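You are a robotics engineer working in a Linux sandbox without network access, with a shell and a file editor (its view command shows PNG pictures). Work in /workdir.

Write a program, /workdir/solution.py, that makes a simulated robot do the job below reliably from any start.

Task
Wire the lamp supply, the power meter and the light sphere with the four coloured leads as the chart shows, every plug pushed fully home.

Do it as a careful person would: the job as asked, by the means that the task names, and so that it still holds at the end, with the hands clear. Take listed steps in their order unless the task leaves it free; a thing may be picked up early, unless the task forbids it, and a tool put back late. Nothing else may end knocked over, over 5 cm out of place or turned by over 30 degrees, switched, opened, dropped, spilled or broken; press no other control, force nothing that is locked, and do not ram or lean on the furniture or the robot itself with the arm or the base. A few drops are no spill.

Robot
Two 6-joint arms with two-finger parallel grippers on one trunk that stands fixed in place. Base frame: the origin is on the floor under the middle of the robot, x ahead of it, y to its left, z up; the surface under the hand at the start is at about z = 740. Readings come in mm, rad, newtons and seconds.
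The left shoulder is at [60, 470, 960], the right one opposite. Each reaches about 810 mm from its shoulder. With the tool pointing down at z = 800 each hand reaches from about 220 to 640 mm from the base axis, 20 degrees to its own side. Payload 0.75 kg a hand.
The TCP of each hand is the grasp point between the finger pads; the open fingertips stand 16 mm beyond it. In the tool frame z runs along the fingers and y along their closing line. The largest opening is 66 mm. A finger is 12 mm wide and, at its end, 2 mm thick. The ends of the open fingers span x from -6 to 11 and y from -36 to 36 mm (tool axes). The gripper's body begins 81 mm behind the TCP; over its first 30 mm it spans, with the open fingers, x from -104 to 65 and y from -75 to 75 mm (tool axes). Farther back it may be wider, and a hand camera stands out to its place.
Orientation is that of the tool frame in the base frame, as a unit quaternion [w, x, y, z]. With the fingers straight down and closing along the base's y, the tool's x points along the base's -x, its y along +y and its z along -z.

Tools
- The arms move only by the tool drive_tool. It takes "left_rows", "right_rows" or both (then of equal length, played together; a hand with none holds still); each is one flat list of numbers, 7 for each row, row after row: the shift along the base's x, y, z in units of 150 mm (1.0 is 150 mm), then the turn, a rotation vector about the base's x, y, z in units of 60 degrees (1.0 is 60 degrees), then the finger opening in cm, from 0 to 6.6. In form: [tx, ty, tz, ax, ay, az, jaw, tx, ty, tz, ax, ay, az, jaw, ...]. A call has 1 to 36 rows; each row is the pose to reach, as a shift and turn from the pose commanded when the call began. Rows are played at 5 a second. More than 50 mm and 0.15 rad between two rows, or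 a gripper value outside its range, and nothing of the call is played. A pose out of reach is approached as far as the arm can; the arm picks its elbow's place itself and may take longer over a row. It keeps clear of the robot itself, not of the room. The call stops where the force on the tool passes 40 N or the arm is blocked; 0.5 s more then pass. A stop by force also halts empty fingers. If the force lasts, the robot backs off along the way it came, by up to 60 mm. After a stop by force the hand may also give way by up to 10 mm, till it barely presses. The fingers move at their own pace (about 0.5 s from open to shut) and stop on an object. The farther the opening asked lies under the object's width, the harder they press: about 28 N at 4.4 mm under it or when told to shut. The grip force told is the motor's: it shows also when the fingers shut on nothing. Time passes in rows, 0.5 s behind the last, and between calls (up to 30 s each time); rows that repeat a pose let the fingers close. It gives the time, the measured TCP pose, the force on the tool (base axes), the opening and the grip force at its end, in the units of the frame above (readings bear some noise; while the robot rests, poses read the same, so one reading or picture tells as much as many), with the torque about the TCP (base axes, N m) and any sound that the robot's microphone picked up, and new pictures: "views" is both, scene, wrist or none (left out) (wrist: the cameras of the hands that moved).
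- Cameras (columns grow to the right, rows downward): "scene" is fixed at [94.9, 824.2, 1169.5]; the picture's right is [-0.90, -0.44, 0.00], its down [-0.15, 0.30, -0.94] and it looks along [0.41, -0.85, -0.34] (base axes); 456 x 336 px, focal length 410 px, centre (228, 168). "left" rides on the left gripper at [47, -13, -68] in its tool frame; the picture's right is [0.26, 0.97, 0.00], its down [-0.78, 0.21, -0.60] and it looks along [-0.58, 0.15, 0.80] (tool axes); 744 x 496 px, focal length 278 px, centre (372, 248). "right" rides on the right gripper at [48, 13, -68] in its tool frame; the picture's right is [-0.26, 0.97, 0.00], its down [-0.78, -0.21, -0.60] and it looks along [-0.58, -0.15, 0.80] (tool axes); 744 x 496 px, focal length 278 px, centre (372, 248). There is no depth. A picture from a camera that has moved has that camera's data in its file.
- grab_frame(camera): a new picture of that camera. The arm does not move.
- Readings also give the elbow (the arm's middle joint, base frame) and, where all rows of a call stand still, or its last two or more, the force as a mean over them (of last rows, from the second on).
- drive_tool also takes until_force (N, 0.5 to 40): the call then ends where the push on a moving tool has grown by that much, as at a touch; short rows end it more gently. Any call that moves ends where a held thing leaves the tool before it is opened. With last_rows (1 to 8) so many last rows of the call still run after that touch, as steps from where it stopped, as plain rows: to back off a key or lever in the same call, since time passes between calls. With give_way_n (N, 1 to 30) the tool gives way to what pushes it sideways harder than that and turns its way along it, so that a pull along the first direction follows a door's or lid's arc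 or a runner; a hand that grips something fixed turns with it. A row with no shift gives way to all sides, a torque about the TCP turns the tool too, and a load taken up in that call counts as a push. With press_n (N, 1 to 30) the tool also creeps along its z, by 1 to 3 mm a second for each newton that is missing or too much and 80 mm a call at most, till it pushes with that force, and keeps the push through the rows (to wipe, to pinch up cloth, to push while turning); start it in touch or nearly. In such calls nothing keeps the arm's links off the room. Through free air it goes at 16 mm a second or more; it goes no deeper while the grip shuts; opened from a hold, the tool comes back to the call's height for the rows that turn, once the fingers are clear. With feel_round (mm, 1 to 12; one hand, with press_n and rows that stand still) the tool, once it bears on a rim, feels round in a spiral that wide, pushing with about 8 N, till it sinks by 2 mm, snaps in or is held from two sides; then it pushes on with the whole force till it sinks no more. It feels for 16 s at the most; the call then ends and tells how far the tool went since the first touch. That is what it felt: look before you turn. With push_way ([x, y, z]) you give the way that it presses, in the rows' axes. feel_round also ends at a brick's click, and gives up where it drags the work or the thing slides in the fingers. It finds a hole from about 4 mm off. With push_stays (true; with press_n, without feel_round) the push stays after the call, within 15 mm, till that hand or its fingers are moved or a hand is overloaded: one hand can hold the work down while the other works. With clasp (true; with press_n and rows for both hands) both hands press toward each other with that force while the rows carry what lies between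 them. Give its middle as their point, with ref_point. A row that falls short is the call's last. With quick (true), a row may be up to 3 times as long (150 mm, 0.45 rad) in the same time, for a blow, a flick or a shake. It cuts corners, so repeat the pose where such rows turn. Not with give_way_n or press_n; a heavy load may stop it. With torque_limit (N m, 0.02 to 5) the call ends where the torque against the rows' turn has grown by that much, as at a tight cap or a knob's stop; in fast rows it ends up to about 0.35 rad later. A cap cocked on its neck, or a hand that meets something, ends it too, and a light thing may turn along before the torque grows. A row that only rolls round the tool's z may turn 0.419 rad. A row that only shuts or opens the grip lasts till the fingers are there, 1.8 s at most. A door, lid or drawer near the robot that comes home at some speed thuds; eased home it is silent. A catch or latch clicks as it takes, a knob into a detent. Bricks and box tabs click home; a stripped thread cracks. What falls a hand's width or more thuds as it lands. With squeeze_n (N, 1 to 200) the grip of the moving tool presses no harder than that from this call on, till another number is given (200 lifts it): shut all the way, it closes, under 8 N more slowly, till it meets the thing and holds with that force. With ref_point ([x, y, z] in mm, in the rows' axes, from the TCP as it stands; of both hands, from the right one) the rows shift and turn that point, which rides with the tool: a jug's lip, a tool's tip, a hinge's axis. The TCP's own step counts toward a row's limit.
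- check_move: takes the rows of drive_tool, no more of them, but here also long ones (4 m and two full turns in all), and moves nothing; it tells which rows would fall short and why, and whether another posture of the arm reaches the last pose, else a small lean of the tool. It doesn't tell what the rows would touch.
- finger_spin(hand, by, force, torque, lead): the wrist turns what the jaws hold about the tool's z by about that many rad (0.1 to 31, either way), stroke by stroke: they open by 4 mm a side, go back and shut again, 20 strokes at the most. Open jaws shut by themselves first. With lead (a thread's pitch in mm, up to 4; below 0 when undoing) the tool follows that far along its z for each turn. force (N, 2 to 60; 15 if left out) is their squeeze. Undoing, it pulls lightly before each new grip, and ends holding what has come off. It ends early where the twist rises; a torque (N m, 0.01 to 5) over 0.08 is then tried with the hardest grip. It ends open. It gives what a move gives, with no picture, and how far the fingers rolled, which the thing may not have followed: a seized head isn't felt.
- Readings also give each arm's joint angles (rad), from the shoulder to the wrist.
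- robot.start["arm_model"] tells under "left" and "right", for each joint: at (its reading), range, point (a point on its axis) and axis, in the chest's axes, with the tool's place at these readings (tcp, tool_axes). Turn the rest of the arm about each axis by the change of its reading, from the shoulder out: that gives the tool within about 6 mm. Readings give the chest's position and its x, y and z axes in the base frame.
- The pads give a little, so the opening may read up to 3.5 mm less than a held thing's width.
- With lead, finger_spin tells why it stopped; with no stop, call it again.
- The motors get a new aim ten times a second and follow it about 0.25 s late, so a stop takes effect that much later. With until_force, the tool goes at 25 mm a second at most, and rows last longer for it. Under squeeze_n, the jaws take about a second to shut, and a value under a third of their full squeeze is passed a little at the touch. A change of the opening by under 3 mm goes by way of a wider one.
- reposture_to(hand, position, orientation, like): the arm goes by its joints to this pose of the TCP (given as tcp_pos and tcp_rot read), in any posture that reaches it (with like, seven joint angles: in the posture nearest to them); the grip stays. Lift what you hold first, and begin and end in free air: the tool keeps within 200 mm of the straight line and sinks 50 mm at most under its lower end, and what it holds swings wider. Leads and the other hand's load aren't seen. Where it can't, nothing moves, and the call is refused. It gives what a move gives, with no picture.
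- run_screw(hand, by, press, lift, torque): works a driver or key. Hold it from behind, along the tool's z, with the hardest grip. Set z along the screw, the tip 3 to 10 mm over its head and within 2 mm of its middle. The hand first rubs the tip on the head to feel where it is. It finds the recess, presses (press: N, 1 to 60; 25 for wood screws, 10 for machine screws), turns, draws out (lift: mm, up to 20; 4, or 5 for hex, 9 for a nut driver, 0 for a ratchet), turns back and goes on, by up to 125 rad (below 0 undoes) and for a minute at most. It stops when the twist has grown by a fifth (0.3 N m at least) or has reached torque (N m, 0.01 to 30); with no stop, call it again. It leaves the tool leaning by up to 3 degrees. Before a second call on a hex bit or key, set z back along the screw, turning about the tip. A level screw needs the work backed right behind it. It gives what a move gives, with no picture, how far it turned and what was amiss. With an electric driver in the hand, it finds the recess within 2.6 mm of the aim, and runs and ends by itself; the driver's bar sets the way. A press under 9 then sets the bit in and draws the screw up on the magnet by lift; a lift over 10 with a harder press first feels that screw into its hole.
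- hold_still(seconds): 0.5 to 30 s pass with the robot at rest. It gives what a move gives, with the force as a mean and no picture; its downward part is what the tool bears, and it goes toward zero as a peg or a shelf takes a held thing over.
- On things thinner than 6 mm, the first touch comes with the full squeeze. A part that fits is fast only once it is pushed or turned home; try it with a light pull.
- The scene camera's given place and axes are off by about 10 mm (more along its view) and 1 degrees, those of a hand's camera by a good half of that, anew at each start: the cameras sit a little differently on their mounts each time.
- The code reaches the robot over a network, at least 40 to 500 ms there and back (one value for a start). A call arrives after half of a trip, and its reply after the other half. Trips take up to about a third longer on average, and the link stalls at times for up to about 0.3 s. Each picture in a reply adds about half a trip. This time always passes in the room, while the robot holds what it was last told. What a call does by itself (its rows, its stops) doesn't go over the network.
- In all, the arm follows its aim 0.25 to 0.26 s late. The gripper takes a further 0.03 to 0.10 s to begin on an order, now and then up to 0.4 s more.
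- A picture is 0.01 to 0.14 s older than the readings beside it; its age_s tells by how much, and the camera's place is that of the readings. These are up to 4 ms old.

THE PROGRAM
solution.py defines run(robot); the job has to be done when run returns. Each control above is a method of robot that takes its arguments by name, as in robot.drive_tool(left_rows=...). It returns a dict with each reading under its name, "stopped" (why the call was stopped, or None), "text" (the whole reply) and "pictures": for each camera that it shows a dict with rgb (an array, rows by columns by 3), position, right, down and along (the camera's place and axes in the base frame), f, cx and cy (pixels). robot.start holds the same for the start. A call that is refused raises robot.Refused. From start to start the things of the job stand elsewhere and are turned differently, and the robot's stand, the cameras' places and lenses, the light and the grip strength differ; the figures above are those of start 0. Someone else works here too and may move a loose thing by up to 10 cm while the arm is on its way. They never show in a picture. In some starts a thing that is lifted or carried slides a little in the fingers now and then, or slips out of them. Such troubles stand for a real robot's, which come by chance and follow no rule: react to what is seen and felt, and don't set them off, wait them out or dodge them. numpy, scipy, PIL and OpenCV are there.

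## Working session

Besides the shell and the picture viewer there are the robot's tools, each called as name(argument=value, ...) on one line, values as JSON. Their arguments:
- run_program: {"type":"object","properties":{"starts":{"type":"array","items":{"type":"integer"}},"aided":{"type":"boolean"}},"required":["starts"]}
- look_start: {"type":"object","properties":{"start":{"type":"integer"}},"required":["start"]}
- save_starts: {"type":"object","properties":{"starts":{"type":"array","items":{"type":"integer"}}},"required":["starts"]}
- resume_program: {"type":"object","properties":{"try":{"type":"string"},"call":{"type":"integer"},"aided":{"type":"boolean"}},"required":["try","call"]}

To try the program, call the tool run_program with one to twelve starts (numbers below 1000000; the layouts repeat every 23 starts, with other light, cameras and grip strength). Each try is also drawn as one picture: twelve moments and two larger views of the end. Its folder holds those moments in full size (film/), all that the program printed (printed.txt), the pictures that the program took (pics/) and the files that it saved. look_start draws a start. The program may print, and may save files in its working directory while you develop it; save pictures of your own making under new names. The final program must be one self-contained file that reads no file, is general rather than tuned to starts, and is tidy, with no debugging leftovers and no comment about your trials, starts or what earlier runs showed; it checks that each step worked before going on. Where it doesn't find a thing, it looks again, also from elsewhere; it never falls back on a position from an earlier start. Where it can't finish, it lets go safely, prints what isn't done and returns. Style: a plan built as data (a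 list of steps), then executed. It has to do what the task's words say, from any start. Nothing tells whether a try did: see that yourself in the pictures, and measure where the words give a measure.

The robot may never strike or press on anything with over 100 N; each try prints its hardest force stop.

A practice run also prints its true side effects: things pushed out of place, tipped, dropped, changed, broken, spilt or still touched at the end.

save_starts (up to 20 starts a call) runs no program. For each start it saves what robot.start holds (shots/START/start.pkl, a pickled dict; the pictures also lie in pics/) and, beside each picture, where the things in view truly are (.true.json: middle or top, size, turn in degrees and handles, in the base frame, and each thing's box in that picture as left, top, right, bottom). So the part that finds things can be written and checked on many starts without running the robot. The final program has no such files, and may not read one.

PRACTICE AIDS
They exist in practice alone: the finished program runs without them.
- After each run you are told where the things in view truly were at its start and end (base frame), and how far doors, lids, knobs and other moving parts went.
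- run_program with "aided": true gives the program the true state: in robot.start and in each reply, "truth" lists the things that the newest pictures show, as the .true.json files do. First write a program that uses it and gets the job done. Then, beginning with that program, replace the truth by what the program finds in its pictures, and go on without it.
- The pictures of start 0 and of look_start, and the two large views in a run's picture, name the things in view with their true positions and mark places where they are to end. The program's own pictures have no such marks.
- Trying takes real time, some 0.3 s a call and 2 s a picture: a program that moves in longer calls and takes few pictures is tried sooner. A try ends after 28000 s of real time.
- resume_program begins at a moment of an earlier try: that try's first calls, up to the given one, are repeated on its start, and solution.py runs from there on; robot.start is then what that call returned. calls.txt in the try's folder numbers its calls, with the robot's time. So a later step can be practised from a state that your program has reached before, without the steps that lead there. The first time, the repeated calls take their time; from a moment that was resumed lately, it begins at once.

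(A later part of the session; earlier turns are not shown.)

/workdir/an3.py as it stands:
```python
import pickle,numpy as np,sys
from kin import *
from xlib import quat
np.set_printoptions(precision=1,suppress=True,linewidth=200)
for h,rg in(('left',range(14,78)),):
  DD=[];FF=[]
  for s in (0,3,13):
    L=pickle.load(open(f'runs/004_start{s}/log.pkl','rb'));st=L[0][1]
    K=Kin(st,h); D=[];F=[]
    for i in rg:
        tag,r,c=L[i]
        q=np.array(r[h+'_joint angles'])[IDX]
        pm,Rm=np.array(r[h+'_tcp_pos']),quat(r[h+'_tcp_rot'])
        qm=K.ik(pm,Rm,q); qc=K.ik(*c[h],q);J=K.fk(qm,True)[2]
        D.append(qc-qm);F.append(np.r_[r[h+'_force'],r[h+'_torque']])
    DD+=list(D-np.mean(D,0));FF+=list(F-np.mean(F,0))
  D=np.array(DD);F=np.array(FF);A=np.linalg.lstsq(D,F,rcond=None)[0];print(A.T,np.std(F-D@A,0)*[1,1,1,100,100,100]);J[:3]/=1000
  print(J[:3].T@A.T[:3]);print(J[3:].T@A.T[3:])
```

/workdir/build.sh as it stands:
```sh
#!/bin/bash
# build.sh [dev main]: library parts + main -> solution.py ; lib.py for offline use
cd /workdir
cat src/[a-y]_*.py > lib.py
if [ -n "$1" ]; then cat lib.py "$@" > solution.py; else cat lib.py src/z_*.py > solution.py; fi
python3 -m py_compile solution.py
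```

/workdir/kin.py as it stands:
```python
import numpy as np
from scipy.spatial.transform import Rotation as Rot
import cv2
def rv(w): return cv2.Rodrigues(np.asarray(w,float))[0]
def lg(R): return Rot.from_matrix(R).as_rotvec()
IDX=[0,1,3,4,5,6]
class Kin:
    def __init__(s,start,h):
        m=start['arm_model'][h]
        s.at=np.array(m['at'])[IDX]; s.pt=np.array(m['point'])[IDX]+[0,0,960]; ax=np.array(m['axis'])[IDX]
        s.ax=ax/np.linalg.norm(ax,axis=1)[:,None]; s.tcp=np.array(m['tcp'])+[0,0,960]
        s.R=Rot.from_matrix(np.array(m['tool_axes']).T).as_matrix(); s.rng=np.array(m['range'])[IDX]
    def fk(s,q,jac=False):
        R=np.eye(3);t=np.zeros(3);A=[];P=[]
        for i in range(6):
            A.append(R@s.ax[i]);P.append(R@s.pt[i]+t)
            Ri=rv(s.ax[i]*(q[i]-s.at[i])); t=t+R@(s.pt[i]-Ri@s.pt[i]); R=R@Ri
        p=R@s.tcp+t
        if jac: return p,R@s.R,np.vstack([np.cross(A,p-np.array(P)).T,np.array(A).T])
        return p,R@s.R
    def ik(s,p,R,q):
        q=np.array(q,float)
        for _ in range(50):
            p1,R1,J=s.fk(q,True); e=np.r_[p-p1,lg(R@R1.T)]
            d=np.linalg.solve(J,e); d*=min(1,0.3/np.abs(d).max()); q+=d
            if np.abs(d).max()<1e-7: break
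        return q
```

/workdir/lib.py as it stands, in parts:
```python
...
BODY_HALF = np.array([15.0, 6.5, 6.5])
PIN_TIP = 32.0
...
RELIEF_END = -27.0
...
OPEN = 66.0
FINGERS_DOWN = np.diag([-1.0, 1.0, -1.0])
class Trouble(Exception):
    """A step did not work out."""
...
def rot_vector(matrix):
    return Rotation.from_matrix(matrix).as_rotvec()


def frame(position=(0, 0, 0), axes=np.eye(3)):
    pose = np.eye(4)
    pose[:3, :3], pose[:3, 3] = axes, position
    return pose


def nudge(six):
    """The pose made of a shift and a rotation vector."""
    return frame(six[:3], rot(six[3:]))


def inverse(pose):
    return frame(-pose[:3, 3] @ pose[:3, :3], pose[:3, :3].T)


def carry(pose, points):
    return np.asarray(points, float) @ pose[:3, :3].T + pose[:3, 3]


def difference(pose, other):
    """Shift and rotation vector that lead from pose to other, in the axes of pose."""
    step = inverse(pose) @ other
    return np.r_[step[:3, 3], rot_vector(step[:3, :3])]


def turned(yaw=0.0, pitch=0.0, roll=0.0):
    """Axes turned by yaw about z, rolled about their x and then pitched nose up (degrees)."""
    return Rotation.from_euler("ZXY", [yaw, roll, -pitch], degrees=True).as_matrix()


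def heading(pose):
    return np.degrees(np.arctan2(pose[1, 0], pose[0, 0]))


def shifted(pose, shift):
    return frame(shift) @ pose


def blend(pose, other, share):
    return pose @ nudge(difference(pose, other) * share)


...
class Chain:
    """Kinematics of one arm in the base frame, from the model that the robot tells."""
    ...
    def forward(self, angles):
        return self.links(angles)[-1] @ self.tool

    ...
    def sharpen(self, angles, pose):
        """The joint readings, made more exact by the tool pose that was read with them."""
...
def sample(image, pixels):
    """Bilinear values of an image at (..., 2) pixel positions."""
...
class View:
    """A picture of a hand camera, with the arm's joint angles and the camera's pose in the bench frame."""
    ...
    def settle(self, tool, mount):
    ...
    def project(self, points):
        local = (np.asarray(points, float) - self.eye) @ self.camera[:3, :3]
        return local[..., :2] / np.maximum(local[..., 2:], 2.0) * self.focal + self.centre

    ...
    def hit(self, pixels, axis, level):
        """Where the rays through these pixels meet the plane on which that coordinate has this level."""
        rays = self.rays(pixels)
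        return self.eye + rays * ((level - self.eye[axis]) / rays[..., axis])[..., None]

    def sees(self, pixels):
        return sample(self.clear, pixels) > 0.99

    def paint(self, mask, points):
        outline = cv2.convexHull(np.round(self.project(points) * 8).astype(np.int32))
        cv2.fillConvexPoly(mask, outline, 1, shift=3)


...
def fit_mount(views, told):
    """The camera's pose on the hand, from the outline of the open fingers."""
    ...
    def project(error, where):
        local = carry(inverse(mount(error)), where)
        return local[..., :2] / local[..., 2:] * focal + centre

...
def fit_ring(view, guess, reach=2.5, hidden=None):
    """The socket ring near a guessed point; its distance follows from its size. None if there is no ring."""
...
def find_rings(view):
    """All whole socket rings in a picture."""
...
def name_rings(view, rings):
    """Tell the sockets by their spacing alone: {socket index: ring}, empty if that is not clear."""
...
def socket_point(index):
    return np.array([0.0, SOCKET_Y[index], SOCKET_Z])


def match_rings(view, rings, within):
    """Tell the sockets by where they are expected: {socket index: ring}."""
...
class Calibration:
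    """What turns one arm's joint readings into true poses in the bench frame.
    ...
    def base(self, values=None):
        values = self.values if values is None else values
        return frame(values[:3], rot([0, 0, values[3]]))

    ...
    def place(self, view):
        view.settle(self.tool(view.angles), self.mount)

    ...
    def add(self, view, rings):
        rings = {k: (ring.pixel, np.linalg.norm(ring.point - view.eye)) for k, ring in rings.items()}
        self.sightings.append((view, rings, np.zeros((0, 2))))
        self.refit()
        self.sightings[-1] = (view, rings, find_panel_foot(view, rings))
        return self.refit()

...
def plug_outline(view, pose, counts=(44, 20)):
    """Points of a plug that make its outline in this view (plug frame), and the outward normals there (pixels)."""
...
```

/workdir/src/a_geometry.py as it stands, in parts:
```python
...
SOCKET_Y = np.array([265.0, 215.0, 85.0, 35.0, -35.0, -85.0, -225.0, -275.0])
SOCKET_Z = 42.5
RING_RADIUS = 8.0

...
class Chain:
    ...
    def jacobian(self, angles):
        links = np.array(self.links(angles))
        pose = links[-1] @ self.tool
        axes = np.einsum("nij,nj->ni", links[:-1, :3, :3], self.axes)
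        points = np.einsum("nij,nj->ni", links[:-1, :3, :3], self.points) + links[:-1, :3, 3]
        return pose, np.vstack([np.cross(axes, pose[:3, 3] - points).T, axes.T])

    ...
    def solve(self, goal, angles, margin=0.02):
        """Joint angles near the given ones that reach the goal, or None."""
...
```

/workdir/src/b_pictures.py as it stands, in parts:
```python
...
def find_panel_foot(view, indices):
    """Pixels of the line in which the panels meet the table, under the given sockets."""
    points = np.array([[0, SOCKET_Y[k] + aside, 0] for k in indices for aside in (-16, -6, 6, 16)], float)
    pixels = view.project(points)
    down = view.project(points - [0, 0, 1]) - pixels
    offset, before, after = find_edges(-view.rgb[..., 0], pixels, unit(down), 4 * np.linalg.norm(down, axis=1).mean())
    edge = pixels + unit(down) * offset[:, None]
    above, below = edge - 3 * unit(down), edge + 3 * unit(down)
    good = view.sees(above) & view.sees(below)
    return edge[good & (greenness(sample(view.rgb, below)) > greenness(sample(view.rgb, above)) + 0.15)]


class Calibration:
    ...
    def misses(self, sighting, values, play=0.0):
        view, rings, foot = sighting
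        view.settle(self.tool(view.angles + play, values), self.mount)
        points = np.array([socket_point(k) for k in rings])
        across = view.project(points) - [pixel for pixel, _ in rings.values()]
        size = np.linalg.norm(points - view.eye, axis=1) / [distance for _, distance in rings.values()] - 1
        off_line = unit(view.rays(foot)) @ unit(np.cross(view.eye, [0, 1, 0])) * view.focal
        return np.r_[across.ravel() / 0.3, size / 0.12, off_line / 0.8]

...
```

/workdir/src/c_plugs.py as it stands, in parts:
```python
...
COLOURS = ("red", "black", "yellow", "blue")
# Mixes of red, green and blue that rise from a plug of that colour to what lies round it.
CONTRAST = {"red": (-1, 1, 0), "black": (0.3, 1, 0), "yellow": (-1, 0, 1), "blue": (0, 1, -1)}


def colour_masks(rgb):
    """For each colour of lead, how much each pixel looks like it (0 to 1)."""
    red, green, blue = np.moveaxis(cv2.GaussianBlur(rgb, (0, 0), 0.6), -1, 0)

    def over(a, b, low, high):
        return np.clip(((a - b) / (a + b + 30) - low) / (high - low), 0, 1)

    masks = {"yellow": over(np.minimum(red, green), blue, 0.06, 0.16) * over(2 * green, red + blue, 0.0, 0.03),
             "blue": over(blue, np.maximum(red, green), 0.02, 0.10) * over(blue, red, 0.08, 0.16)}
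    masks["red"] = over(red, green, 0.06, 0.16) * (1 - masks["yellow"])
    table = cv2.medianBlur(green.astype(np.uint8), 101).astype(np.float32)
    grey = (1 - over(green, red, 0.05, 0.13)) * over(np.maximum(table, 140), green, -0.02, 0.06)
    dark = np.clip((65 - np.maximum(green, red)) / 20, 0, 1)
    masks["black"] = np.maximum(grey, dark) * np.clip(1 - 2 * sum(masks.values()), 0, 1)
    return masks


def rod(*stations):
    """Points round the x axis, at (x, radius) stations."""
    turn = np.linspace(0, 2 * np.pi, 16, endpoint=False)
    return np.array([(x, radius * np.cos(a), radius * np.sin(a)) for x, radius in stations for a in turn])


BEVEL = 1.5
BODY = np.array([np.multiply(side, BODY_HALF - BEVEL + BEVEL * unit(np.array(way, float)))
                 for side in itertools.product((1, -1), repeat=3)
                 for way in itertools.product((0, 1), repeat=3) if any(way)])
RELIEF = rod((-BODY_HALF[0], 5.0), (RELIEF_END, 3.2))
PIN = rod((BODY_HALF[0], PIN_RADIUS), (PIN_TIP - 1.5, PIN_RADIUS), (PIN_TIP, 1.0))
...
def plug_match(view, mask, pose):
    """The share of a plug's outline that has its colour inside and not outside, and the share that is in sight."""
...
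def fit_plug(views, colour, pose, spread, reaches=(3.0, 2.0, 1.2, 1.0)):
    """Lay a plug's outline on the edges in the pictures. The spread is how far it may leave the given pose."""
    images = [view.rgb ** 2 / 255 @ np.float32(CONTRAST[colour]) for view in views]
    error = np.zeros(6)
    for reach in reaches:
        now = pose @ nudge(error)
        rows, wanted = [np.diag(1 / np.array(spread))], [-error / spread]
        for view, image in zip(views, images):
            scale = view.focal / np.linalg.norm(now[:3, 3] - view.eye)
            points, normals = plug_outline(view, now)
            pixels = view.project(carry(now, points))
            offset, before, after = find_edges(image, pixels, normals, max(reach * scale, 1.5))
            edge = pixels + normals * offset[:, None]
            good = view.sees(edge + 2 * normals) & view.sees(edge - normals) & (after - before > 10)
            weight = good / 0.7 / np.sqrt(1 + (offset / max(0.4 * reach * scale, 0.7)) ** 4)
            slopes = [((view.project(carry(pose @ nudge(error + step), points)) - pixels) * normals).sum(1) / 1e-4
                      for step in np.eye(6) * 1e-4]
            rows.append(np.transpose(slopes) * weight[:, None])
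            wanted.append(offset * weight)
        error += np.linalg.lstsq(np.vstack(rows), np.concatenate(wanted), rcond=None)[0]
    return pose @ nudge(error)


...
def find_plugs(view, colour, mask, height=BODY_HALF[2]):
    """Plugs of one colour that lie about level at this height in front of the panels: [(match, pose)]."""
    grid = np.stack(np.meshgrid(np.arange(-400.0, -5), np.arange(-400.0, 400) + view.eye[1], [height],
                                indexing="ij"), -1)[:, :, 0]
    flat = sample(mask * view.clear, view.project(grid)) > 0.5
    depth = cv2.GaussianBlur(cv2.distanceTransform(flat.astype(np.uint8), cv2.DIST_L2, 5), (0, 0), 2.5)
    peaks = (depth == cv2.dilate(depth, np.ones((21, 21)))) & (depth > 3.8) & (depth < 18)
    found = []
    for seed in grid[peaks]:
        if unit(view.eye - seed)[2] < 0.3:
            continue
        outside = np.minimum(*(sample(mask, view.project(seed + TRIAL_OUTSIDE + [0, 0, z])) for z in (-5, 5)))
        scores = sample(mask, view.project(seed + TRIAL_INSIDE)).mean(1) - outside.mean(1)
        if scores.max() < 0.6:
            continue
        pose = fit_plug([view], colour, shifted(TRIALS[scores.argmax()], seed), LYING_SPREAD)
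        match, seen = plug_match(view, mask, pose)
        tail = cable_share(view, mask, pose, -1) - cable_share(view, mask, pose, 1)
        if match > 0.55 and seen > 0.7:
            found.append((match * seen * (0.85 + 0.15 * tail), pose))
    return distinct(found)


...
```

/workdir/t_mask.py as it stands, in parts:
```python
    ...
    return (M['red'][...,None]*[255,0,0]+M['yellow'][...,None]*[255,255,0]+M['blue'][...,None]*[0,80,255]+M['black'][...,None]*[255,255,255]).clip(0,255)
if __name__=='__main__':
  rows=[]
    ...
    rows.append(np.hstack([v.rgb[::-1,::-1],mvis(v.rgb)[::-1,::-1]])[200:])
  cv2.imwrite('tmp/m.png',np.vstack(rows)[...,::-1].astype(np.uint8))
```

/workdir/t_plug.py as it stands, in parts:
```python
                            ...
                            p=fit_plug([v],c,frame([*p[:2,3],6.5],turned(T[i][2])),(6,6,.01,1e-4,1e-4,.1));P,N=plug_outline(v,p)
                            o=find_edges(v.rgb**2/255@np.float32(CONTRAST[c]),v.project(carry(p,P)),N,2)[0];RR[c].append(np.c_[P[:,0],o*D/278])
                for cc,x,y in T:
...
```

```bash
cd /workdir && python3 - <<'E'
p='src/c_plugs.py';s=open(p).read()
s=s.replace('''# Mixes of red, green and blue that rise from a plug of that colour to what lies round it.
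CONTRAST = {"red": (-1, 1, 0), "black": (0.3, 1, 0), "yellow": (-1, 0, 1), "blue": (0, 1, -1)}
''','''

def contrast_image(rgb, colour):
    """An image that rises from a plug of this colour to whatever lies round it."""
    if colour == "black":
        return 14 * (2 * np.sqrt(rgb[..., 1] + 5) - np.sqrt(rgb[..., 0] + 5))
    return rgb ** 2 / 255 @ np.float32({"red": (-1, 1, 0), "yellow": (-1, 0, 1), "blue": (0, 1, -1)}[colour])
''')
s=s.replace("view.rgb ** 2 / 255 @ np.float32(CONTRAST[colour])","contrast_image(view.rgb, colour)")
s=s.replace("BEVEL = 1.5","BEVEL = 2.2").replace("rod((-BODY_HALF[0], 5.0), (RELIEF_END, 3.2))","rod((-BODY_HALF[0], 4.4), (RELIEF_END, 2.7))")
s=s.replace("dark = np.clip((65 - np.maximum(green, red)) / 20, 0, 1)","dark = np.clip((70 - np.maximum(green, red)) / 20, 0, 1) * (1 - over(green, red, 0.2, 0.32))")
s=s.replace('''    found = []
    for seed in grid[peaks]:''','''    found, known = [], mask * view.clear + 0.4 * (1 - view.clear)
    for seed in grid[peaks]:''').replace("sample(mask, view.project(seed","sample(known, view.project(seed").replace("scores.max() < 0.6","scores.max() < 0.55")
open(p,'w').write(s)
p='t_plug.py';s=open(p).read()
s=s.replace("v.rgb**2/255@np.float32(CONTRAST[c])","contrast_image(v.rgb,c)")
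open(p,'w').write(s)
E
cat > src/d_arm.py <<'E'
# ---------------------------------------------------------------- arms

def read_tool(reply, hand):
    w, x, y, z = reply[hand + "_tcp_rot"]
    return frame(reply[hand + "_tcp_pos"], Rotation.from_quat([x, y, z, w]).as_matrix())


def read_camera(picture):
    axes = np.transpose([picture["right"], picture["down"], picture["along"]])
    return frame(picture["position"], Rotation.from_matrix(axes).as_matrix())


def tool_pose(position, yaw=0.0, tilt=0.0, roll=0.0):
    """The tool with its fingers tilted forward from straight down."""
    return frame(position, turned(yaw, tilt, roll) @ FINGERS_DOWN)


class Arm:
    """One arm, moved in true poses of the bench frame.

    Each joint trails its command by its friction, so each is commanded that much ahead of where it is to be.
    """
    FRICTION = np.array([0.003, 0.014, 0.0105, 0.002, 0.005, 0.002])
    STICKING = np.array([0.007, 0.020, 0.015, 0.010, 0.010, 0.012])

    def __init__(self, robot, hand):
        self.robot, self.hand = robot, hand
        self.side = 1 if hand == "left" else -1
        self.chain = Chain(robot.start, hand)
        self.told_mount = inverse(read_tool(robot.start, hand)) @ read_camera(robot.start["pictures"][hand])
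        self.calibration = Calibration(self.chain, self.told_mount)
        self.jaw = OPEN
        self.read(robot.start)
        self.aim = self.angles.copy()

    def read(self, reply):
        self.reply = reply
        self.angles = self.chain.sharpen(reply[self.hand + "_joint angles"], read_tool(reply, self.hand))
        self.opening = reply[self.hand + "_grip_width"]
        self.force = np.array(reply.get(self.hand + "_mean force", reply[self.hand + "_force"]))

    @property
    def tool(self):
        return self.calibration.tool(self.angles)

    def look(self):
        """A picture from where the hand is."""
        picture = self.robot.grab_frame(camera=self.hand)["pictures"][self.hand]
        pose = read_camera(picture) @ inverse(self.told_mount)
        view = View(picture, self.chain.sharpen(self.reply[self.hand + "_joint angles"], pose), self.opening)
        self.calibration.place(view)
        return view

    def path(self, poses, pace=35.0, start=None):
        """Joint angles along straight lines through the poses, slowing at the end; None if out of reach."""
        angles = self.angles if start is None else start
        poses = [self.calibration.tool(angles)] + list(poses)
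        steps = np.array([difference(a, b) for a, b in zip(poses, poses[1:])])
        rows = np.maximum(np.linalg.norm(steps[:, :3], axis=1) / pace,
                          np.linalg.norm(steps[:, 3:], axis=1) / min(0.11, pace / 150))
        marks = np.r_[0, np.cumsum(rows + 1e-6)]
        speeds = np.r_[0.5, np.ones(int(marks[-1])), 0.5, 0.2]
        track = []
        for at in np.interp(np.cumsum(speeds) / speeds.sum() * marks[-1], marks, np.arange(len(marks))):
            leg = min(int(at), len(steps) - 1)
            angles = self.calibration.angles(blend(poses[leg], poses[leg + 1], at - leg), angles, margin=-0.01)
            if angles is None:
                return None
            track.append(angles)
        return track

    def move(self, *poses, pace=35.0, jaw=None, **options):
        track = self.path(poses, pace)
        if track is None:
            raise Trouble(f"the {self.hand} hand cannot reach {np.round(poses[-1][:3, 3])}")
        return self.follow(track, jaw, **options)

    def follow(self, track, jaw=None, **options):
        ahead, aims = np.clip(self.aim - self.angles, -self.FRICTION, self.FRICTION), []
        for before, angles in zip([self.angles] + track, track):
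            ahead = np.clip(ahead + 20 * (angles - before), -self.FRICTION, self.FRICTION)
            aims.append(angles + ahead)
        reply = self.command(aims, jaw, **options)
        self.aim = self.angles + np.clip(self.aim - self.angles, -self.STICKING, self.STICKING)
        return reply

    def command(self, aims, jaw=None, **options):
        """Play joint aims as rows of the drive tool."""
        self.jaw = self.jaw if jaw is None else jaw
        origin = last = self.chain.forward(self.aim)
        rows = []
        for aim in aims:
            goal = self.chain.forward(aim)
            step = difference(last, goal)
            parts = 1 + int(max(np.linalg.norm(step[:3]) / 48, np.linalg.norm(step[3:]) / 0.14))
            for part in range(1, parts + 1):
                pose = blend(last, goal, part / parts)
                rows += [*(pose[:3, 3] - origin[:3, 3]) / 150,
                         *rot_vector(pose[:3, :3] @ origin[:3, :3].T) / np.radians(60), self.jaw / 10]
            last, self.aim = goal, aim
            if len(rows) >= 7 * 30 or aim is aims[-1]:
                self.read(self.robot.drive_tool(**{self.hand + "_rows": [float(v) for v in rows]}, **options))
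                if self.reply["stopped"]:
                    self.aim = self.angles.copy()
                    break
                origin, rows = goal, []
        return self.reply

    def grip(self, jaw, **options):
        return self.command([self.aim.copy(), self.aim.copy()], jaw, **options)


E
cat > devhead.py <<'E'
# ---- dev
import pickle,time,traceback
np.set_printoptions(precision=1,suppress=True,linewidth=200)
VIEWS=[];ODD=set()
class Spy:
    def __init__(s,r):
        s.r=r;s.start=r.start;s.Refused=r.Refused;s.n=0;s.truth=r.start.get('truth');s.base=set(r.start)|{'taken','truth','left_mean force','right_mean force'}
    def __getattr__(s,k):
        def f(**a):
            rep=getattr(s.r,k)(**a);s.n+=1
            if rep.get('truth'): s.truth=rep['truth']
            odd={k:rep[k] for k in rep if k not in s.base and 'allow a turn' not in k}
            if odd or rep.get('stopped'): print('      call',s.n,'stopped:',rep.get('stopped'),odd)
            return rep
        return f
_look=Arm.look
def look(self,tag=''):
    v=_look(self);v.id=len(VIEWS)
    VIEWS.append(dict(hand=self.hand,tag=tag,call=self.robot.n,rgb=cv2.imencode('.png',v.rgb.astype(np.uint8))[1],f=v.focal,angles=v.angles,opening=v.opening,tool=v.tool,mount=self.calibration.mount,truth=self.robot.truth,base=self.calibration.base(),force=self.force))
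    return v
Arm.look=look
def ps(p):
    e=Rotation.from_matrix(p[:3,:3]).as_euler('ZYX',degrees=True)
    return f"{p[:3,3]} yaw {e[0]:.1f} up {-e[1]:.1f} roll {e[2]:.1f}"
E
cat > dev1.py <<'E'
def grip_pose(tilt,back=3.,high=0.):
    R=turned(0,tilt)@FINGERS_DOWN
    low=R@[8.3,0,16];mid=R@[3.4,0,12]
    return frame([-back-mid[0],0,-5.0+high-low[2]],R)
def survey(a):
    V=[];cal=a.calibration
    for k,(p,yaw,tilt) in enumerate([((340,130,900),0,42),((-150,90,120),-15,25),((-130,220,110),15,30),((-160,170,190),0,0)]):
        if k==0: a.move(cal.base()@tool_pose((p[0],a.side*p[1],p[2]),yaw,tilt))
        else: a.move(tool_pose((p[0],a.side*p[1],p[2]),a.side*yaw,tilt))
        v=a.look('cal');V.append(v)
        if k in(0,3): cal.mount=fit_mount(V,a.told_mount);v.clear=None;cal.place(v)
        R=find_rings(v);m=name_rings(v,R) if k==0 else match_rings(v,R,25)
        print(a.hand,'cal',sorted(m),cal.add(v,m) if m else None)
    cal.place(v);print(cal.values[:3]);return v
def pick(a,c,pose,tilt):
    G=grip_pose(tilt)
    for up,jaw in((45,50),(16,32)):
        flat=frame(pose[:3,3],turned(heading(pose)))
        a.move(shifted(flat@G,(0,0,up+25)),shifted(flat@G,(0,0,up)),jaw=jaw) if up>20 else a.move(shifted(flat@G,(0,0,up)),jaw=jaw,pace=15)
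        v=a.look('pick');M=colour_masks(v.rgb)[c];F=find_plugs(v,c,M)
        q,pose=min(F,key=lambda e:np.linalg.norm(e[1][:3,3]-pose[:3,3]));print(' plug',v.id,round(q,2),ps(pose),'tool err',(a.tool-shifted(flat@G,(0,0,up)))[:3,3])
    flat=frame(pose[:3,3],turned(heading(pose)))
    a.move(flat@G,pace=8);print(' down err',(a.tool-flat@G)[:3,3],a.force)
    v=a.look('down');pose=fit_plug([v],c,pose,(3,3,2,.05,.03,.1));print(' plug',v.id,ps(pose),plug_match(v,colour_masks(v.rgb)[c],pose),'in grip',ps(G@inverse(v.tool)@pose))
    d=difference(inverse(G),inverse(v.tool)@pose);H=inverse(G)@nudge(d*[1,0,1,0,1,0])
    a.grip(0);print(' width',a.opening,a.force)
    a.move(shifted(a.tool,(-10,0,40)),pace=15)
    return H
def held(a,c,H,tag):
    v=a.look(tag);p=fit_plug([v],c,v.tool@H,(1.5,.3,1.5,.02,.06,.02));H2=inverse(v.tool)@p;VIEWS[-1]['plug']=p;VIEWS[-1]['colour']=c
    print(' ',tag,v.id,'call',a.robot.n,'slip',difference(H,H2)*[1,1,1,57,57,57],'tip',carry(p,[PIN_TIP,0,0]),'F',a.force);return v,H2
def insert(a,c,H,k,roll=0,off=(0,0)):
    v,H=held(a,c,H,'lift');S=socket_point(k)
    goal=lambda gap:frame(S-[PIN_TIP+gap,-off[0],-off[1]],turned(0,0,roll))@inverse(H)
    for gap in(30,12,4):
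        a.move(goal(gap),pace=25 if gap>20 else 6)
        v,H=held(a,c,H,f'gap{gap}');hid=np.zeros(v.rgb.shape[:2],np.uint8)
        for so in(BODY,PIN): v.paint(hid,carry(v.tool@H,so))
        r=fit_ring(v,S,4,cv2.dilate(hid,np.ones((5,5))))
        if r: S=v.hit(r.pixel,0,0.);print('     ring',S,r.point,round(r.share,2))
    before=a.tool
    way=a.calibration.base()[0,:3]
    rep=a.command([a.aim.copy() for _ in range(10)],press_n=15,feel_round=4,push_way=[float(x) for x in way]);a.aim=a.angles.copy()
    print('  pushed',(a.tool-before)[:3,3],rep['time_s']);v,H=held(a,c,H,'pushed')
    a.robot.grab_frame(camera='scene')
    print([ (t['centre'],t['yaw'],t['tilt']) for t in a.robot.truth if t['name']==c+' plug'])
    a.grip(28);v,H=held(a,c,H,'open')
    a.move(a.tool@frame((0,0,-35)),pace=12);a.look('off')
def run(robot):
    robot=Spy(robot)
    try:
        L,R=Arm(robot,'left'),Arm(robot,'right')
        R.move(R.calibration.base()@tool_pose((330,-380,1000),0,10))
        v=survey(L)
        for c,k,tilt,pickmax in(('red',0,20,1),('red',2,20,0),('black',1,20,1)):
            F=find_plugs(v,c,colour_masks(v.rgb)[c]);print(c,[(round(q,2),ps(p)) for q,p in F])
            p=max([p for q,p in F],key=lambda p:p[1,3]*(1 if pickmax else -1))
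            H=pick(L,c,p,tilt);insert(L,c,H,k)
            L.move(tool_pose((-130,150 if k==0 else 270,170),0,0),jaw=66);v=L.look('over')
    except Exception: traceback.print_exc()
    finally:
        pickle.dump(VIEWS,open('views.pkl','wb'));print(' '*3000)
E
./build.sh devhead.py dev1.py; python3 t_plug.py
```

```text
0 left miss [(4, 'black'), (5, 'black'), (6, 'red'), (8, 'black'), (11, 'black'), (11, 'black')] false [(0, 'black', 0.86, 3, 179)] 0.09
0 right miss [] false [(1, 'black', 0.58, 1, 178)] 0.08
3 left miss [(0, 'black'), (0, 'black'), (1, 'black'), (2, 'black'), (4, 'black'), (6, 'red'), (11, 'black'), (12, 'black')] false [(7, 'yellow', 0.57, 3, -16)] 0.09
3 right miss [] false [(9, 'yellow', 0.71, 4, -26), (10, 'blue', 0.49, 13, 1)] 0.09
13 left miss [(0, 'black'), (9, 'red'), (9, 'blue')] false [(9, 'red', 0.8, 12, 0), (9, 'blue', 1.0, 17, -4)] 0.09
13 right miss [(0, 'black')] false [(4, 'yellow', 0.5, 4, -32)] 0.08
    red 45 [-0.58 -0.07 -0.26 -0.38  0.92] [2.6  1.71 1.   1.2  0.13]
        resid mm: front 0.0 side -0.29 rear 0.31 cone -0.16 -0.17
    black 17 [-0.99 -0.41 -0.43 -0.76  0.63] [1.77 1.27 1.44 2.12 0.09]
        resid mm: front -0.14 side -0.31 rear 0.0 cone 0.15 0.0
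    yellow 46 [-0.71  0.37 -0.3  -0.31  0.89] [2.42 1.77 0.73 2.48 0.15]
        resid mm: front 0.0 side -0.23 rear 0.2 cone -0.18 -0.18
    blue 81 [-0.39 -0.15 -0.66 -0.37  0.9 ] [2.67 1.66 0.9  2.11 0.15]
        resid mm: front -0.18 side -0.38 rear 0.14 cone -0.61 -0.4
```

run_program(starts=[0], aided=true)

```text
start 0: the program ran to its end; ended at 67 s after 57 calls; force stops 0; side effects: none; picture: runs/005_start0/film.png
truly, at the start (base frame, mm): red lead middle [308.0, 88.0, 743.0]; red plug middle [412.0, 149.0, 746.0], turned -92.0 degrees; red plug middle [406.0, 19.0, 746.0], turned -92.0 degrees; black lead middle [406.0, 343.0, 743.0]; black plug middle [524.0, 363.0, 746.0], turned -113.0 degrees; black plug middle [473.0, 244.0, 746.0], turned -113.0 degrees; yellow lead middle [264.0, -194.0, 743.0]; yellow plug middle [356.0, -115.0, 747.0], turned -81.0 degrees; yellow plug middle [370.0, -246.0, 746.0], turned -82.0 degrees; blue lead middle [342.0, -139.0, 743.0]; blue plug middle [427.0, -54.0, 746.0], turned -78.0 degrees; blue plug middle [454.0, -182.0, 746.0], turned -78.0 degrees
truly, at the end (base frame, mm): red lead middle [387.0, 188.0, 755.0]; red plug middle [488.0, 265.0, 785.0], turned -89.0 degrees; red plug middle [472.0, 76.0, 746.0], turned -116.0 degrees; black lead middle [406.0, 343.0, 743.0]; black plug middle [524.0, 363.0, 746.0], turned -113.0 degrees; black plug middle [473.0, 244.0, 746.0], turned -113.0 degrees; yellow lead middle [264.0, -194.0, 743.0]; yellow plug middle [356.0, -115.0, 747.0], turned -81.0 degrees; yellow plug middle [370.0, -246.0, 746.0], turned -82.0 degrees; blue lead middle [342.0, -139.0, 743.0]; blue plug middle [427.0, -54.0, 746.0], turned -78.0 degrees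; blue plug middle [454.0, -182.0, 746.0], turned -78.0 degrees
```

```bash
cd /workdir && cut -c1-260 runs/005_start0/printed.txt; cat > vv.py <<'E'
import pickle,sys
from lib import *
np.set_printoptions(precision=1,suppress=True,linewidth=200)
_c={}
def load(run):
    if run not in _c:
        _c.clear();_c[run]=pickle.load(open(f'runs/{run}/views.pkl','rb'))
    return _c[run]
def mk(d):
    v=View(dict(rgb=cv2.imdecode(d['rgb'],1),f=d['f'],cx=372,cy=248),d['angles'],d['opening']);v.settle(d['tool'],d['mount']);v.d=d;return v
def draw(v,poses=(),sc=1,centre=None,size=None,label='',pts=()):
    im=v.rgb.astype(np.uint8)
    c=np.array([371.5,247.5]) if centre is None else np.array(centre);W,H=size or (int(744*sc),int(496*sc))
    A=np.array([[-sc,0,W/2+sc*c[0]],[0,-sc,H/2+sc*c[1]]]);im=cv2.warpAffine(im,A,(W,H),flags=cv2.INTER_CUBIC)
    dot=lambda u,col:cv2.circle(im,tuple(np.round(A@np.r_[u,1]).astype(int)),1,col,-1)
    for p in poses:
        for u in v.project(carry(p,plug_outline(v,p)[0])): dot(u,(255,255,255) if v.sees(u) else (255,0,255))
        dot(v.project(carry(p,[PIN_TIP,0,0])),(0,255,255))
    for u in pts: dot(u,(255,255,0))
    cv2.putText(im,label,(3,14),0,0.45,(255,255,0),1);return im
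def sheet(ims,cols,out='tmp/m.png'):
    ims=list(ims)
    while len(ims)%cols: ims.append(ims[0]*0)
    cv2.imwrite(out,np.vstack([np.hstack(ims[i:i+cols]) for i in range(0,len(ims),cols)])[...,::-1])
if __name__=='__main__':
    # vv.py run cols scale ids...   scale>1: crop round the fingertips
    D=load(sys.argv[1]);sc=float(sys.argv[3]);ims=[]
    for i in sys.argv[4:]:
        if '_start' in i: D=load(i);continue
        d=D[int(i)];v=mk(d)
        ims.append(draw(v,[d['plug']] if 'plug' in d else d.get('plugs',[]),sc,*((v.project(carry(v.tool,[-2,0,12])),(int(150*sc),int(170*sc))) if sc>1 else (None,None)),label=f"{i} {d['tag']}"))
    sheet(ims,int(sys.argv[2]))
E
python3 vv.py 005_start0 4 2.6 5 6 7 8 9 10 11 12
```

```text
left cal [1, 2, 3, 4, 5] 0.2527930334760353
left cal [2, 3] 0.23694822971640883
left cal [0, 1, 2] 0.2627562001874519
left cal [0, 1] 0.25891630914022357
[-502.6    0.8 -741.4]
red [(np.float64(1.0), '[-103.1   20.3    6.6] yaw -1.4 up 0.7 roll -3.6'), (np.float64(1.0), '[-96.9 149.1   5.6] yaw -3.0 up -1.1 roll 1.9')]
 plug 4 0.95 [-96.4 148.8   4. ] yaw -2.4 up 1.5 roll 0.8 tool err [-4.8  3.  -1.7]
 plug 5 1.0 [-97.8 148.5   4.8] yaw -2.5 up 1.9 roll 2.2 tool err [-1.7  1.2 -0.3]
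 down err [-0.5 -1.8  2.2] [-2.4  3.6  3.7]
 plug 6 [-96.8 148.4   3.9] yaw -3.1 up 3.4 roll 1.6 (np.float64(0.9777777777777777), np.float64(1.0)) in grip [ 1.6  2.  -3.2] yaw 0.0 up 3.1 roll 1.8
 width 12.1 [-3.5  4.2  2.6]
  lift 7 call 18 slip [-0.9 -0.1  1.8  0.5 -1.1 -1.8] tip [-78.5 146.5  45.9] F [ 4.2 -5.1 -5.7]
  gap30 8 call 20 slip [-0.2 -0.1  0.2  0.3  0.2 -0.2] tip [-33.8 265.6  43.5] F [ 3.4 -3.7 -5.8]
     ring [  0.  265.   40.9] [ -1.8 264.8  41.9] 0.54
  gap12 9 call 22 slip [0.1 0.  0.  0.4 0.1 0.1] tip [-12.8 264.6  41.9] F [-6.8  3.2  1.8]
     ring [  0.  265.3  41.4] [ -1.3 265.1  42.2] 0.54
  gap4 10 call 24 slip [0.  0.  0.1 0.1 0.3 0.2] tip [ -5.  264.8  41.5] F [-5.4  3.2  1.9]
     ring [  0.  265.4  41.3] [ -2.7 265.   43.1] 0.52
      call 25 stopped: stopped in row 10 (left hand): it sank and bears again, or is held from two sides; the commanded pose is now the measured one {'the left tool went since the first touch': [11.5, 0.7, -0.1], 'stopped in row 10 (left hand)': 'it sank and b
  pushed [15.9 -0.8  0.4] 29.0
  pushed 11 call 26 slip [-0.3  0.   0.6  0.1 -4.4  1.2] tip [ 10.2 264.5  43.9] F [-13.4   5.1   3.9]
[([488.0, 264.0, 785.0], -88.0, 89), ([409.0, 22.0, 746.0], -138.0, 90)]
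  open 12 call 29 slip [-1.   0.4 -0.3  0.6 -0.2 -1.2] tip [  9.8 264.6  43.8] F [ 0.7 -0.4  0.6]
red [(np.float64(1.0), '[-98.8  25.2   5.4] yaw -49.5 up 0.1 roll -2.4')]
 plug 15 0.95 [-98.7  24.4   5.3] yaw -49.2 up 1.1 roll 1.8 tool err [-2.1  2.8 -5.8]
 plug 16 1.0 [-98.7  24.3   5.5] yaw -49.1 up 1.4 roll 3.2 tool err [ 0.6  1.  -3.5]
 down err [-0.9  3.  -1.2] [-4.8  7.  13.9]
 plug 17 [-98.   23.8   4.8] yaw -49.3 up 2.5 roll 2.8 (np.float64(1.0), np.float64(1.0)) in grip [ 3.6 -1.4  0.7] yaw 0.3 up 3.4 roll 2.6
 width 11.9 [-2.9  2.1 13.2]
  lift 18 call 42 slip [-1.2 -0.1  0.7  0.  -1.6 -1.1] tip [-92.1  -1.9  40.4] F [ 6.2 -8.4 -5.6]
  gap30 19 call 44 slip [-0.2 -0.1  0.2  0.  -0.  -0.4] tip [-26.7  83.3  43.6] F [-3.7  4.5  1.4]
     ring [ 0.  84.7 42.7] [-1.7 84.5 43.6] 0.67
  gap12 20 call 46 slip [-0.1 -0.   0.1  0.1 -0.1 -0. ] tip [-9.9 83.2 42.5] F [-6.4  7.8  2.3]
     ring [-0.  84.7 42.6] [-1.5 84.5 43.5] 0.58
  gap4 21 call 48 slip [ 0.1 -0.   0.   0.   0.3  0. ] tip [-1.8 82.1 42. ] F [-5.5  5.9  1.3]
     ring [ 0.  84.9 43. ] [-1.4 84.6 43.9] 0.67
      call 49 stopped: stopped in row 10 (left hand): it sank and bears again, or is held from two sides; the commanded pose is now the measured one {'the left tool went since the first touch': [7.9, -3.2, 6.6], 'stopped in row 10 (left hand)': 'it sank and be
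  pushed [ 8.3 -7.6  4.9] 62.0
  pushed 22 call 50 slip [-2.6  0.2  3.6 -0.6 -2.  -1. ] tip [ 3.4 70.1 49.6] F [-14.7   1.9   0.8]
[([488.0, 265.0, 785.0], -89.0, 90), ([479.0, 74.0, 784.0], -95.0, 60)]
  open 23 call 53 slip [-1.   0.2  0.9 -0.2 -0.8  0.6] tip [ 2.6 70.6 50.9] F [ 2.3 -2.8  0.6]
black [(np.float64(0.91), '[-36.5 246.6   6.1] yaw 156.6 up 0.4 roll -7.0')]
Traceback (most recent call last):
  File "solution.py", line 806, in run
    H=pick(L,c,p,tilt);insert(L,c,H,k)
  File "solution.py", line 767, in pick
    a.move(shifted(flat@G,(0,0,up+25)),shifted(flat@G,(0,0,up)),jaw=jaw) if up>20 else a.move(shifted(flat@G,(0,0,up)),jaw=jaw,pace=15)
    ~~~~~~^^^^^^^^^^^^^^^^^^^^^^^^^^^^^^^^^^^^^^^^^^^^^^^^^^^^^^^^^^^^^^
  File "solution.py", line 687, in move
    raise Trouble(f"the {self.hand} hand cannot reach {np.round(poses[-1][:3, 3])}")
<run_path>.Trouble: the left hand cannot reach [-33. 245.  64.]
                                                                                                                                                                                                                                                                    
```

View /workdir/tmp/m.png

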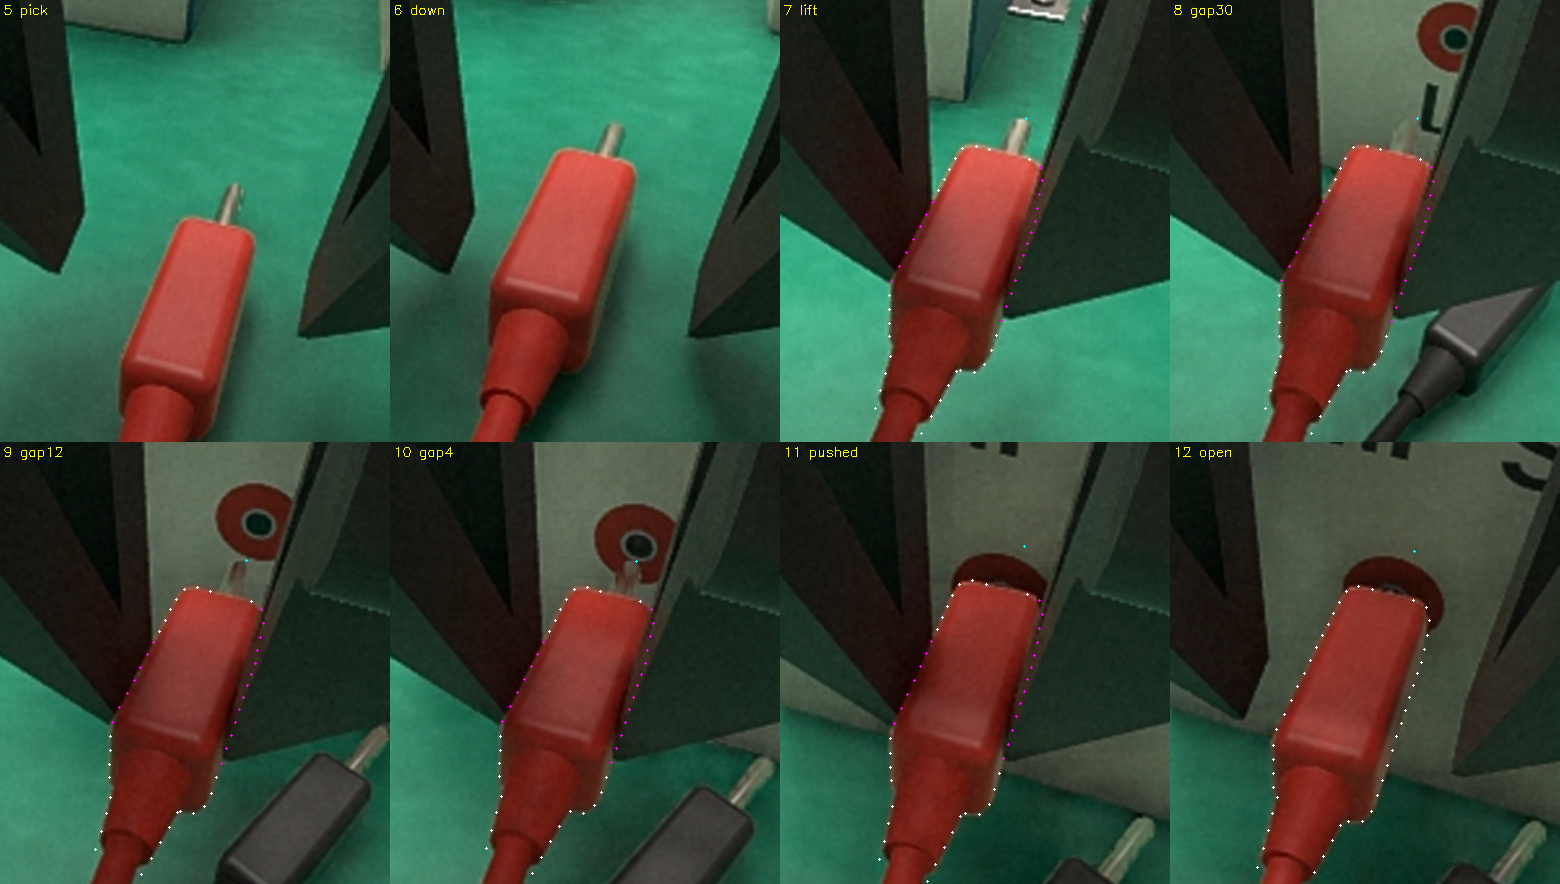

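```bash
cd /workdir
cat >> an3.py <<'E'
  B=-np.linalg.inv(J.T)
  print('K',A.T[:3]/B[:3]);print(A.T[3:]/B[3:])
  X=np.concatenate([B[:3]*d for d in D]);k=np.linalg.lstsq(X,F[:,:3].ravel(),rcond=None)[0];print(k,np.std(X@k-F[:,:3].ravel()))
E
python3 an3.py | tail -7; python3 - <<'E'
from vv import *
D=load('005_start0')
for a,b in((10,11),(11,12),(21,22)): print((D[b]['angles']-D[a]['angles'])*1000,np.degrees(rot_vector(D[b]['tool'][:3,:3]@D[a]['tool'][:3,:3].T)),D[b]['angles'].round(2)*100)
E
```

```text
K [[   120.1    148.4     80.1    -50.    -551.2    -25.2]
 [  -112.4    147.7     83.6    -97.3   -119.9    366.2]
 [-89014.2    124.8    154.1    -19.9     26.8      3.8]]
[[ -30.9    3.1    0.    50.5   10.7   77. ]
 [  45.5   16.1   -0.4   -0.1    5.5   -2.5]
 [-105.3   10.3    0.2    4.1    8.1    4. ]]
[ 25.1 117.7  71.6 -20.9  -9.9   3.8] 1.5635008659115532
[-20.4  42.2 -87.3  41.9  63.6 -67.1] [ 0.4  1.4 -0.4] [ 52.  53. 176. -23.  66.  63.]
[-0.2  0.4 -0.5 -3.8 -1.   6.2] [ 0.  -0.1  0.2] [ 52.  53. 176. -24.  66.  64.]
[ -21.    34.2  -90.2   75.5   50.2 -181.1] [-0.3  2.4 -6.5] [ 83.  86. 110. -22. 104.  78.]
```

```bash
cd /workdir && python3 - <<'E'
p='src/a_geometry.py';s=open(p).read()
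s=s.replace("SOCKET_Z = 42.5\n","SOCKET_Z = 45.0\nPANEL_FOOT = 2.5\n");open(p,'w').write(s)
p='src/b_pictures.py';s=open(p).read()
s=s.replace("SOCKET_Y[k] + aside, 0]","SOCKET_Y[k] + aside, PANEL_FOOT]").replace("np.cross(view.eye, [0, 1, 0])","np.cross(view.eye - [0, 0, PANEL_FOOT], [0, 1, 0])");open(p,'w').write(s)
s=open('dev1.py').read()
s=s[:s.index('def run')]+'''def run(robot):
    robot=Spy(robot);LOG=[]
    try:
        L,R=Arm(robot,'left'),Arm(robot,'right')
        R.move(R.calibration.base()@tool_pose((330,-380,1000),0,10))
        v=survey(L);a=L;a.grip(0)
        for p,yaw,tilt,roll,ds in (((-100,200,24),0,20,0,'z'),((-30,5,60),0,35,-25,'x'),((-30,240,55),0,35,0,'x'),((-30,60,55),0,35,0,'x'),((-100,80,24),-30,10,0,'z')):
            T=tool_pose(p,yaw,tilt,roll);a.move(shifted(T,(-20,0,40)));a.move(T,pace=8)
            A0=a.chain.forward(a.aim);q=a.aim.copy();q0=q.copy()
            seq=[(0,0,-10),(0,0,-16),(0,0,-22),(0,0,-28),(10,0,-28),(-10,0,-28),(0,10,-28),(0,-10,-28),(0,0,-20)] if ds=='z' else [(15,0,0),(25,0,0),(32,0,0),(39,0,0),(45,0,0),(45,8,0),(45,-8,0),(45,0,8),(45,0,-8),(35,0,0)]
            for d in seq:
                q1=a.chain.solve(shifted(A0,d),q,-0.1)
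                rep=a.command([q+(q1-q)*min(1,k/4) for k in range(1,8)]);q=q1
                if rep['stopped']: break
                LOG.append((ds,a.aim.copy(),a.angles.copy(),a.force.copy(),rep['left_torque'],a.chain.jacobian(a.angles)))
                print(d,(a.aim-a.angles)*1000,a.force,rep['left_torque'],(a.tool-T)[:3,3])
            a.command([a.aim+(q0-a.aim)*k/4 for k in range(1,5)]);a.move(shifted(T,(-20,0,40)))
    except Exception: traceback.print_exc()
    finally:
        pickle.dump(LOG,open('log.pkl','wb'));print(' '*3000)
'''
open('dev2.py','w').write(s)
E
./build.sh devhead.py dev2.py
```

```text
(no output)
```

run_program(starts=[0])

```text
start 0: the program ran to its end; ended at 93 s after 54 calls; force stops 4, the hardest at 45 N; side effects: none; picture: runs/006_start0/film.png
truly, at the start (base frame, mm): red lead middle [308.0, 88.0, 743.0]; red plug middle [412.0, 149.0, 746.0], turned -92.0 degrees; red plug middle [406.0, 19.0, 746.0], turned -92.0 degrees; black lead middle [406.0, 343.0, 743.0]; black plug middle [524.0, 363.0, 746.0], turned -113.0 degrees; black plug middle [473.0, 244.0, 746.0], turned -113.0 degrees; yellow lead middle [264.0, -194.0, 743.0]; yellow plug middle [356.0, -115.0, 747.0], turned -81.0 degrees; yellow plug middle [370.0, -246.0, 746.0], turned -82.0 degrees; blue lead middle [342.0, -139.0, 743.0]; blue plug middle [427.0, -54.0, 746.0], turned -78.0 degrees; blue plug middle [454.0, -182.0, 746.0], turned -78.0 degrees
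truly, at the end (base frame, mm): red lead middle [308.0, 88.0, 743.0]; red plug middle [412.0, 149.0, 746.0], turned -92.0 degrees; red plug middle [406.0, 19.0, 746.0], turned -92.0 degrees; black lead middle [406.0, 343.0, 743.0]; black plug middle [524.0, 363.0, 746.0], turned -113.0 degrees; black plug middle [473.0, 244.0, 746.0], turned -113.0 degrees; yellow lead middle [264.0, -194.0, 743.0]; yellow plug middle [356.0, -115.0, 747.0], turned -81.0 degrees; yellow plug middle [370.0, -246.0, 746.0], turned -82.0 degrees; blue lead middle [342.0, -139.0, 743.0]; blue plug middle [427.0, -54.0, 746.0], turned -78.0 degrees; blue plug middle [454.0, -182.0, 746.0], turned -78.0 degrees; wiring chart middle [828.0, 100.0, 903.0], turned -103.0 degrees
```

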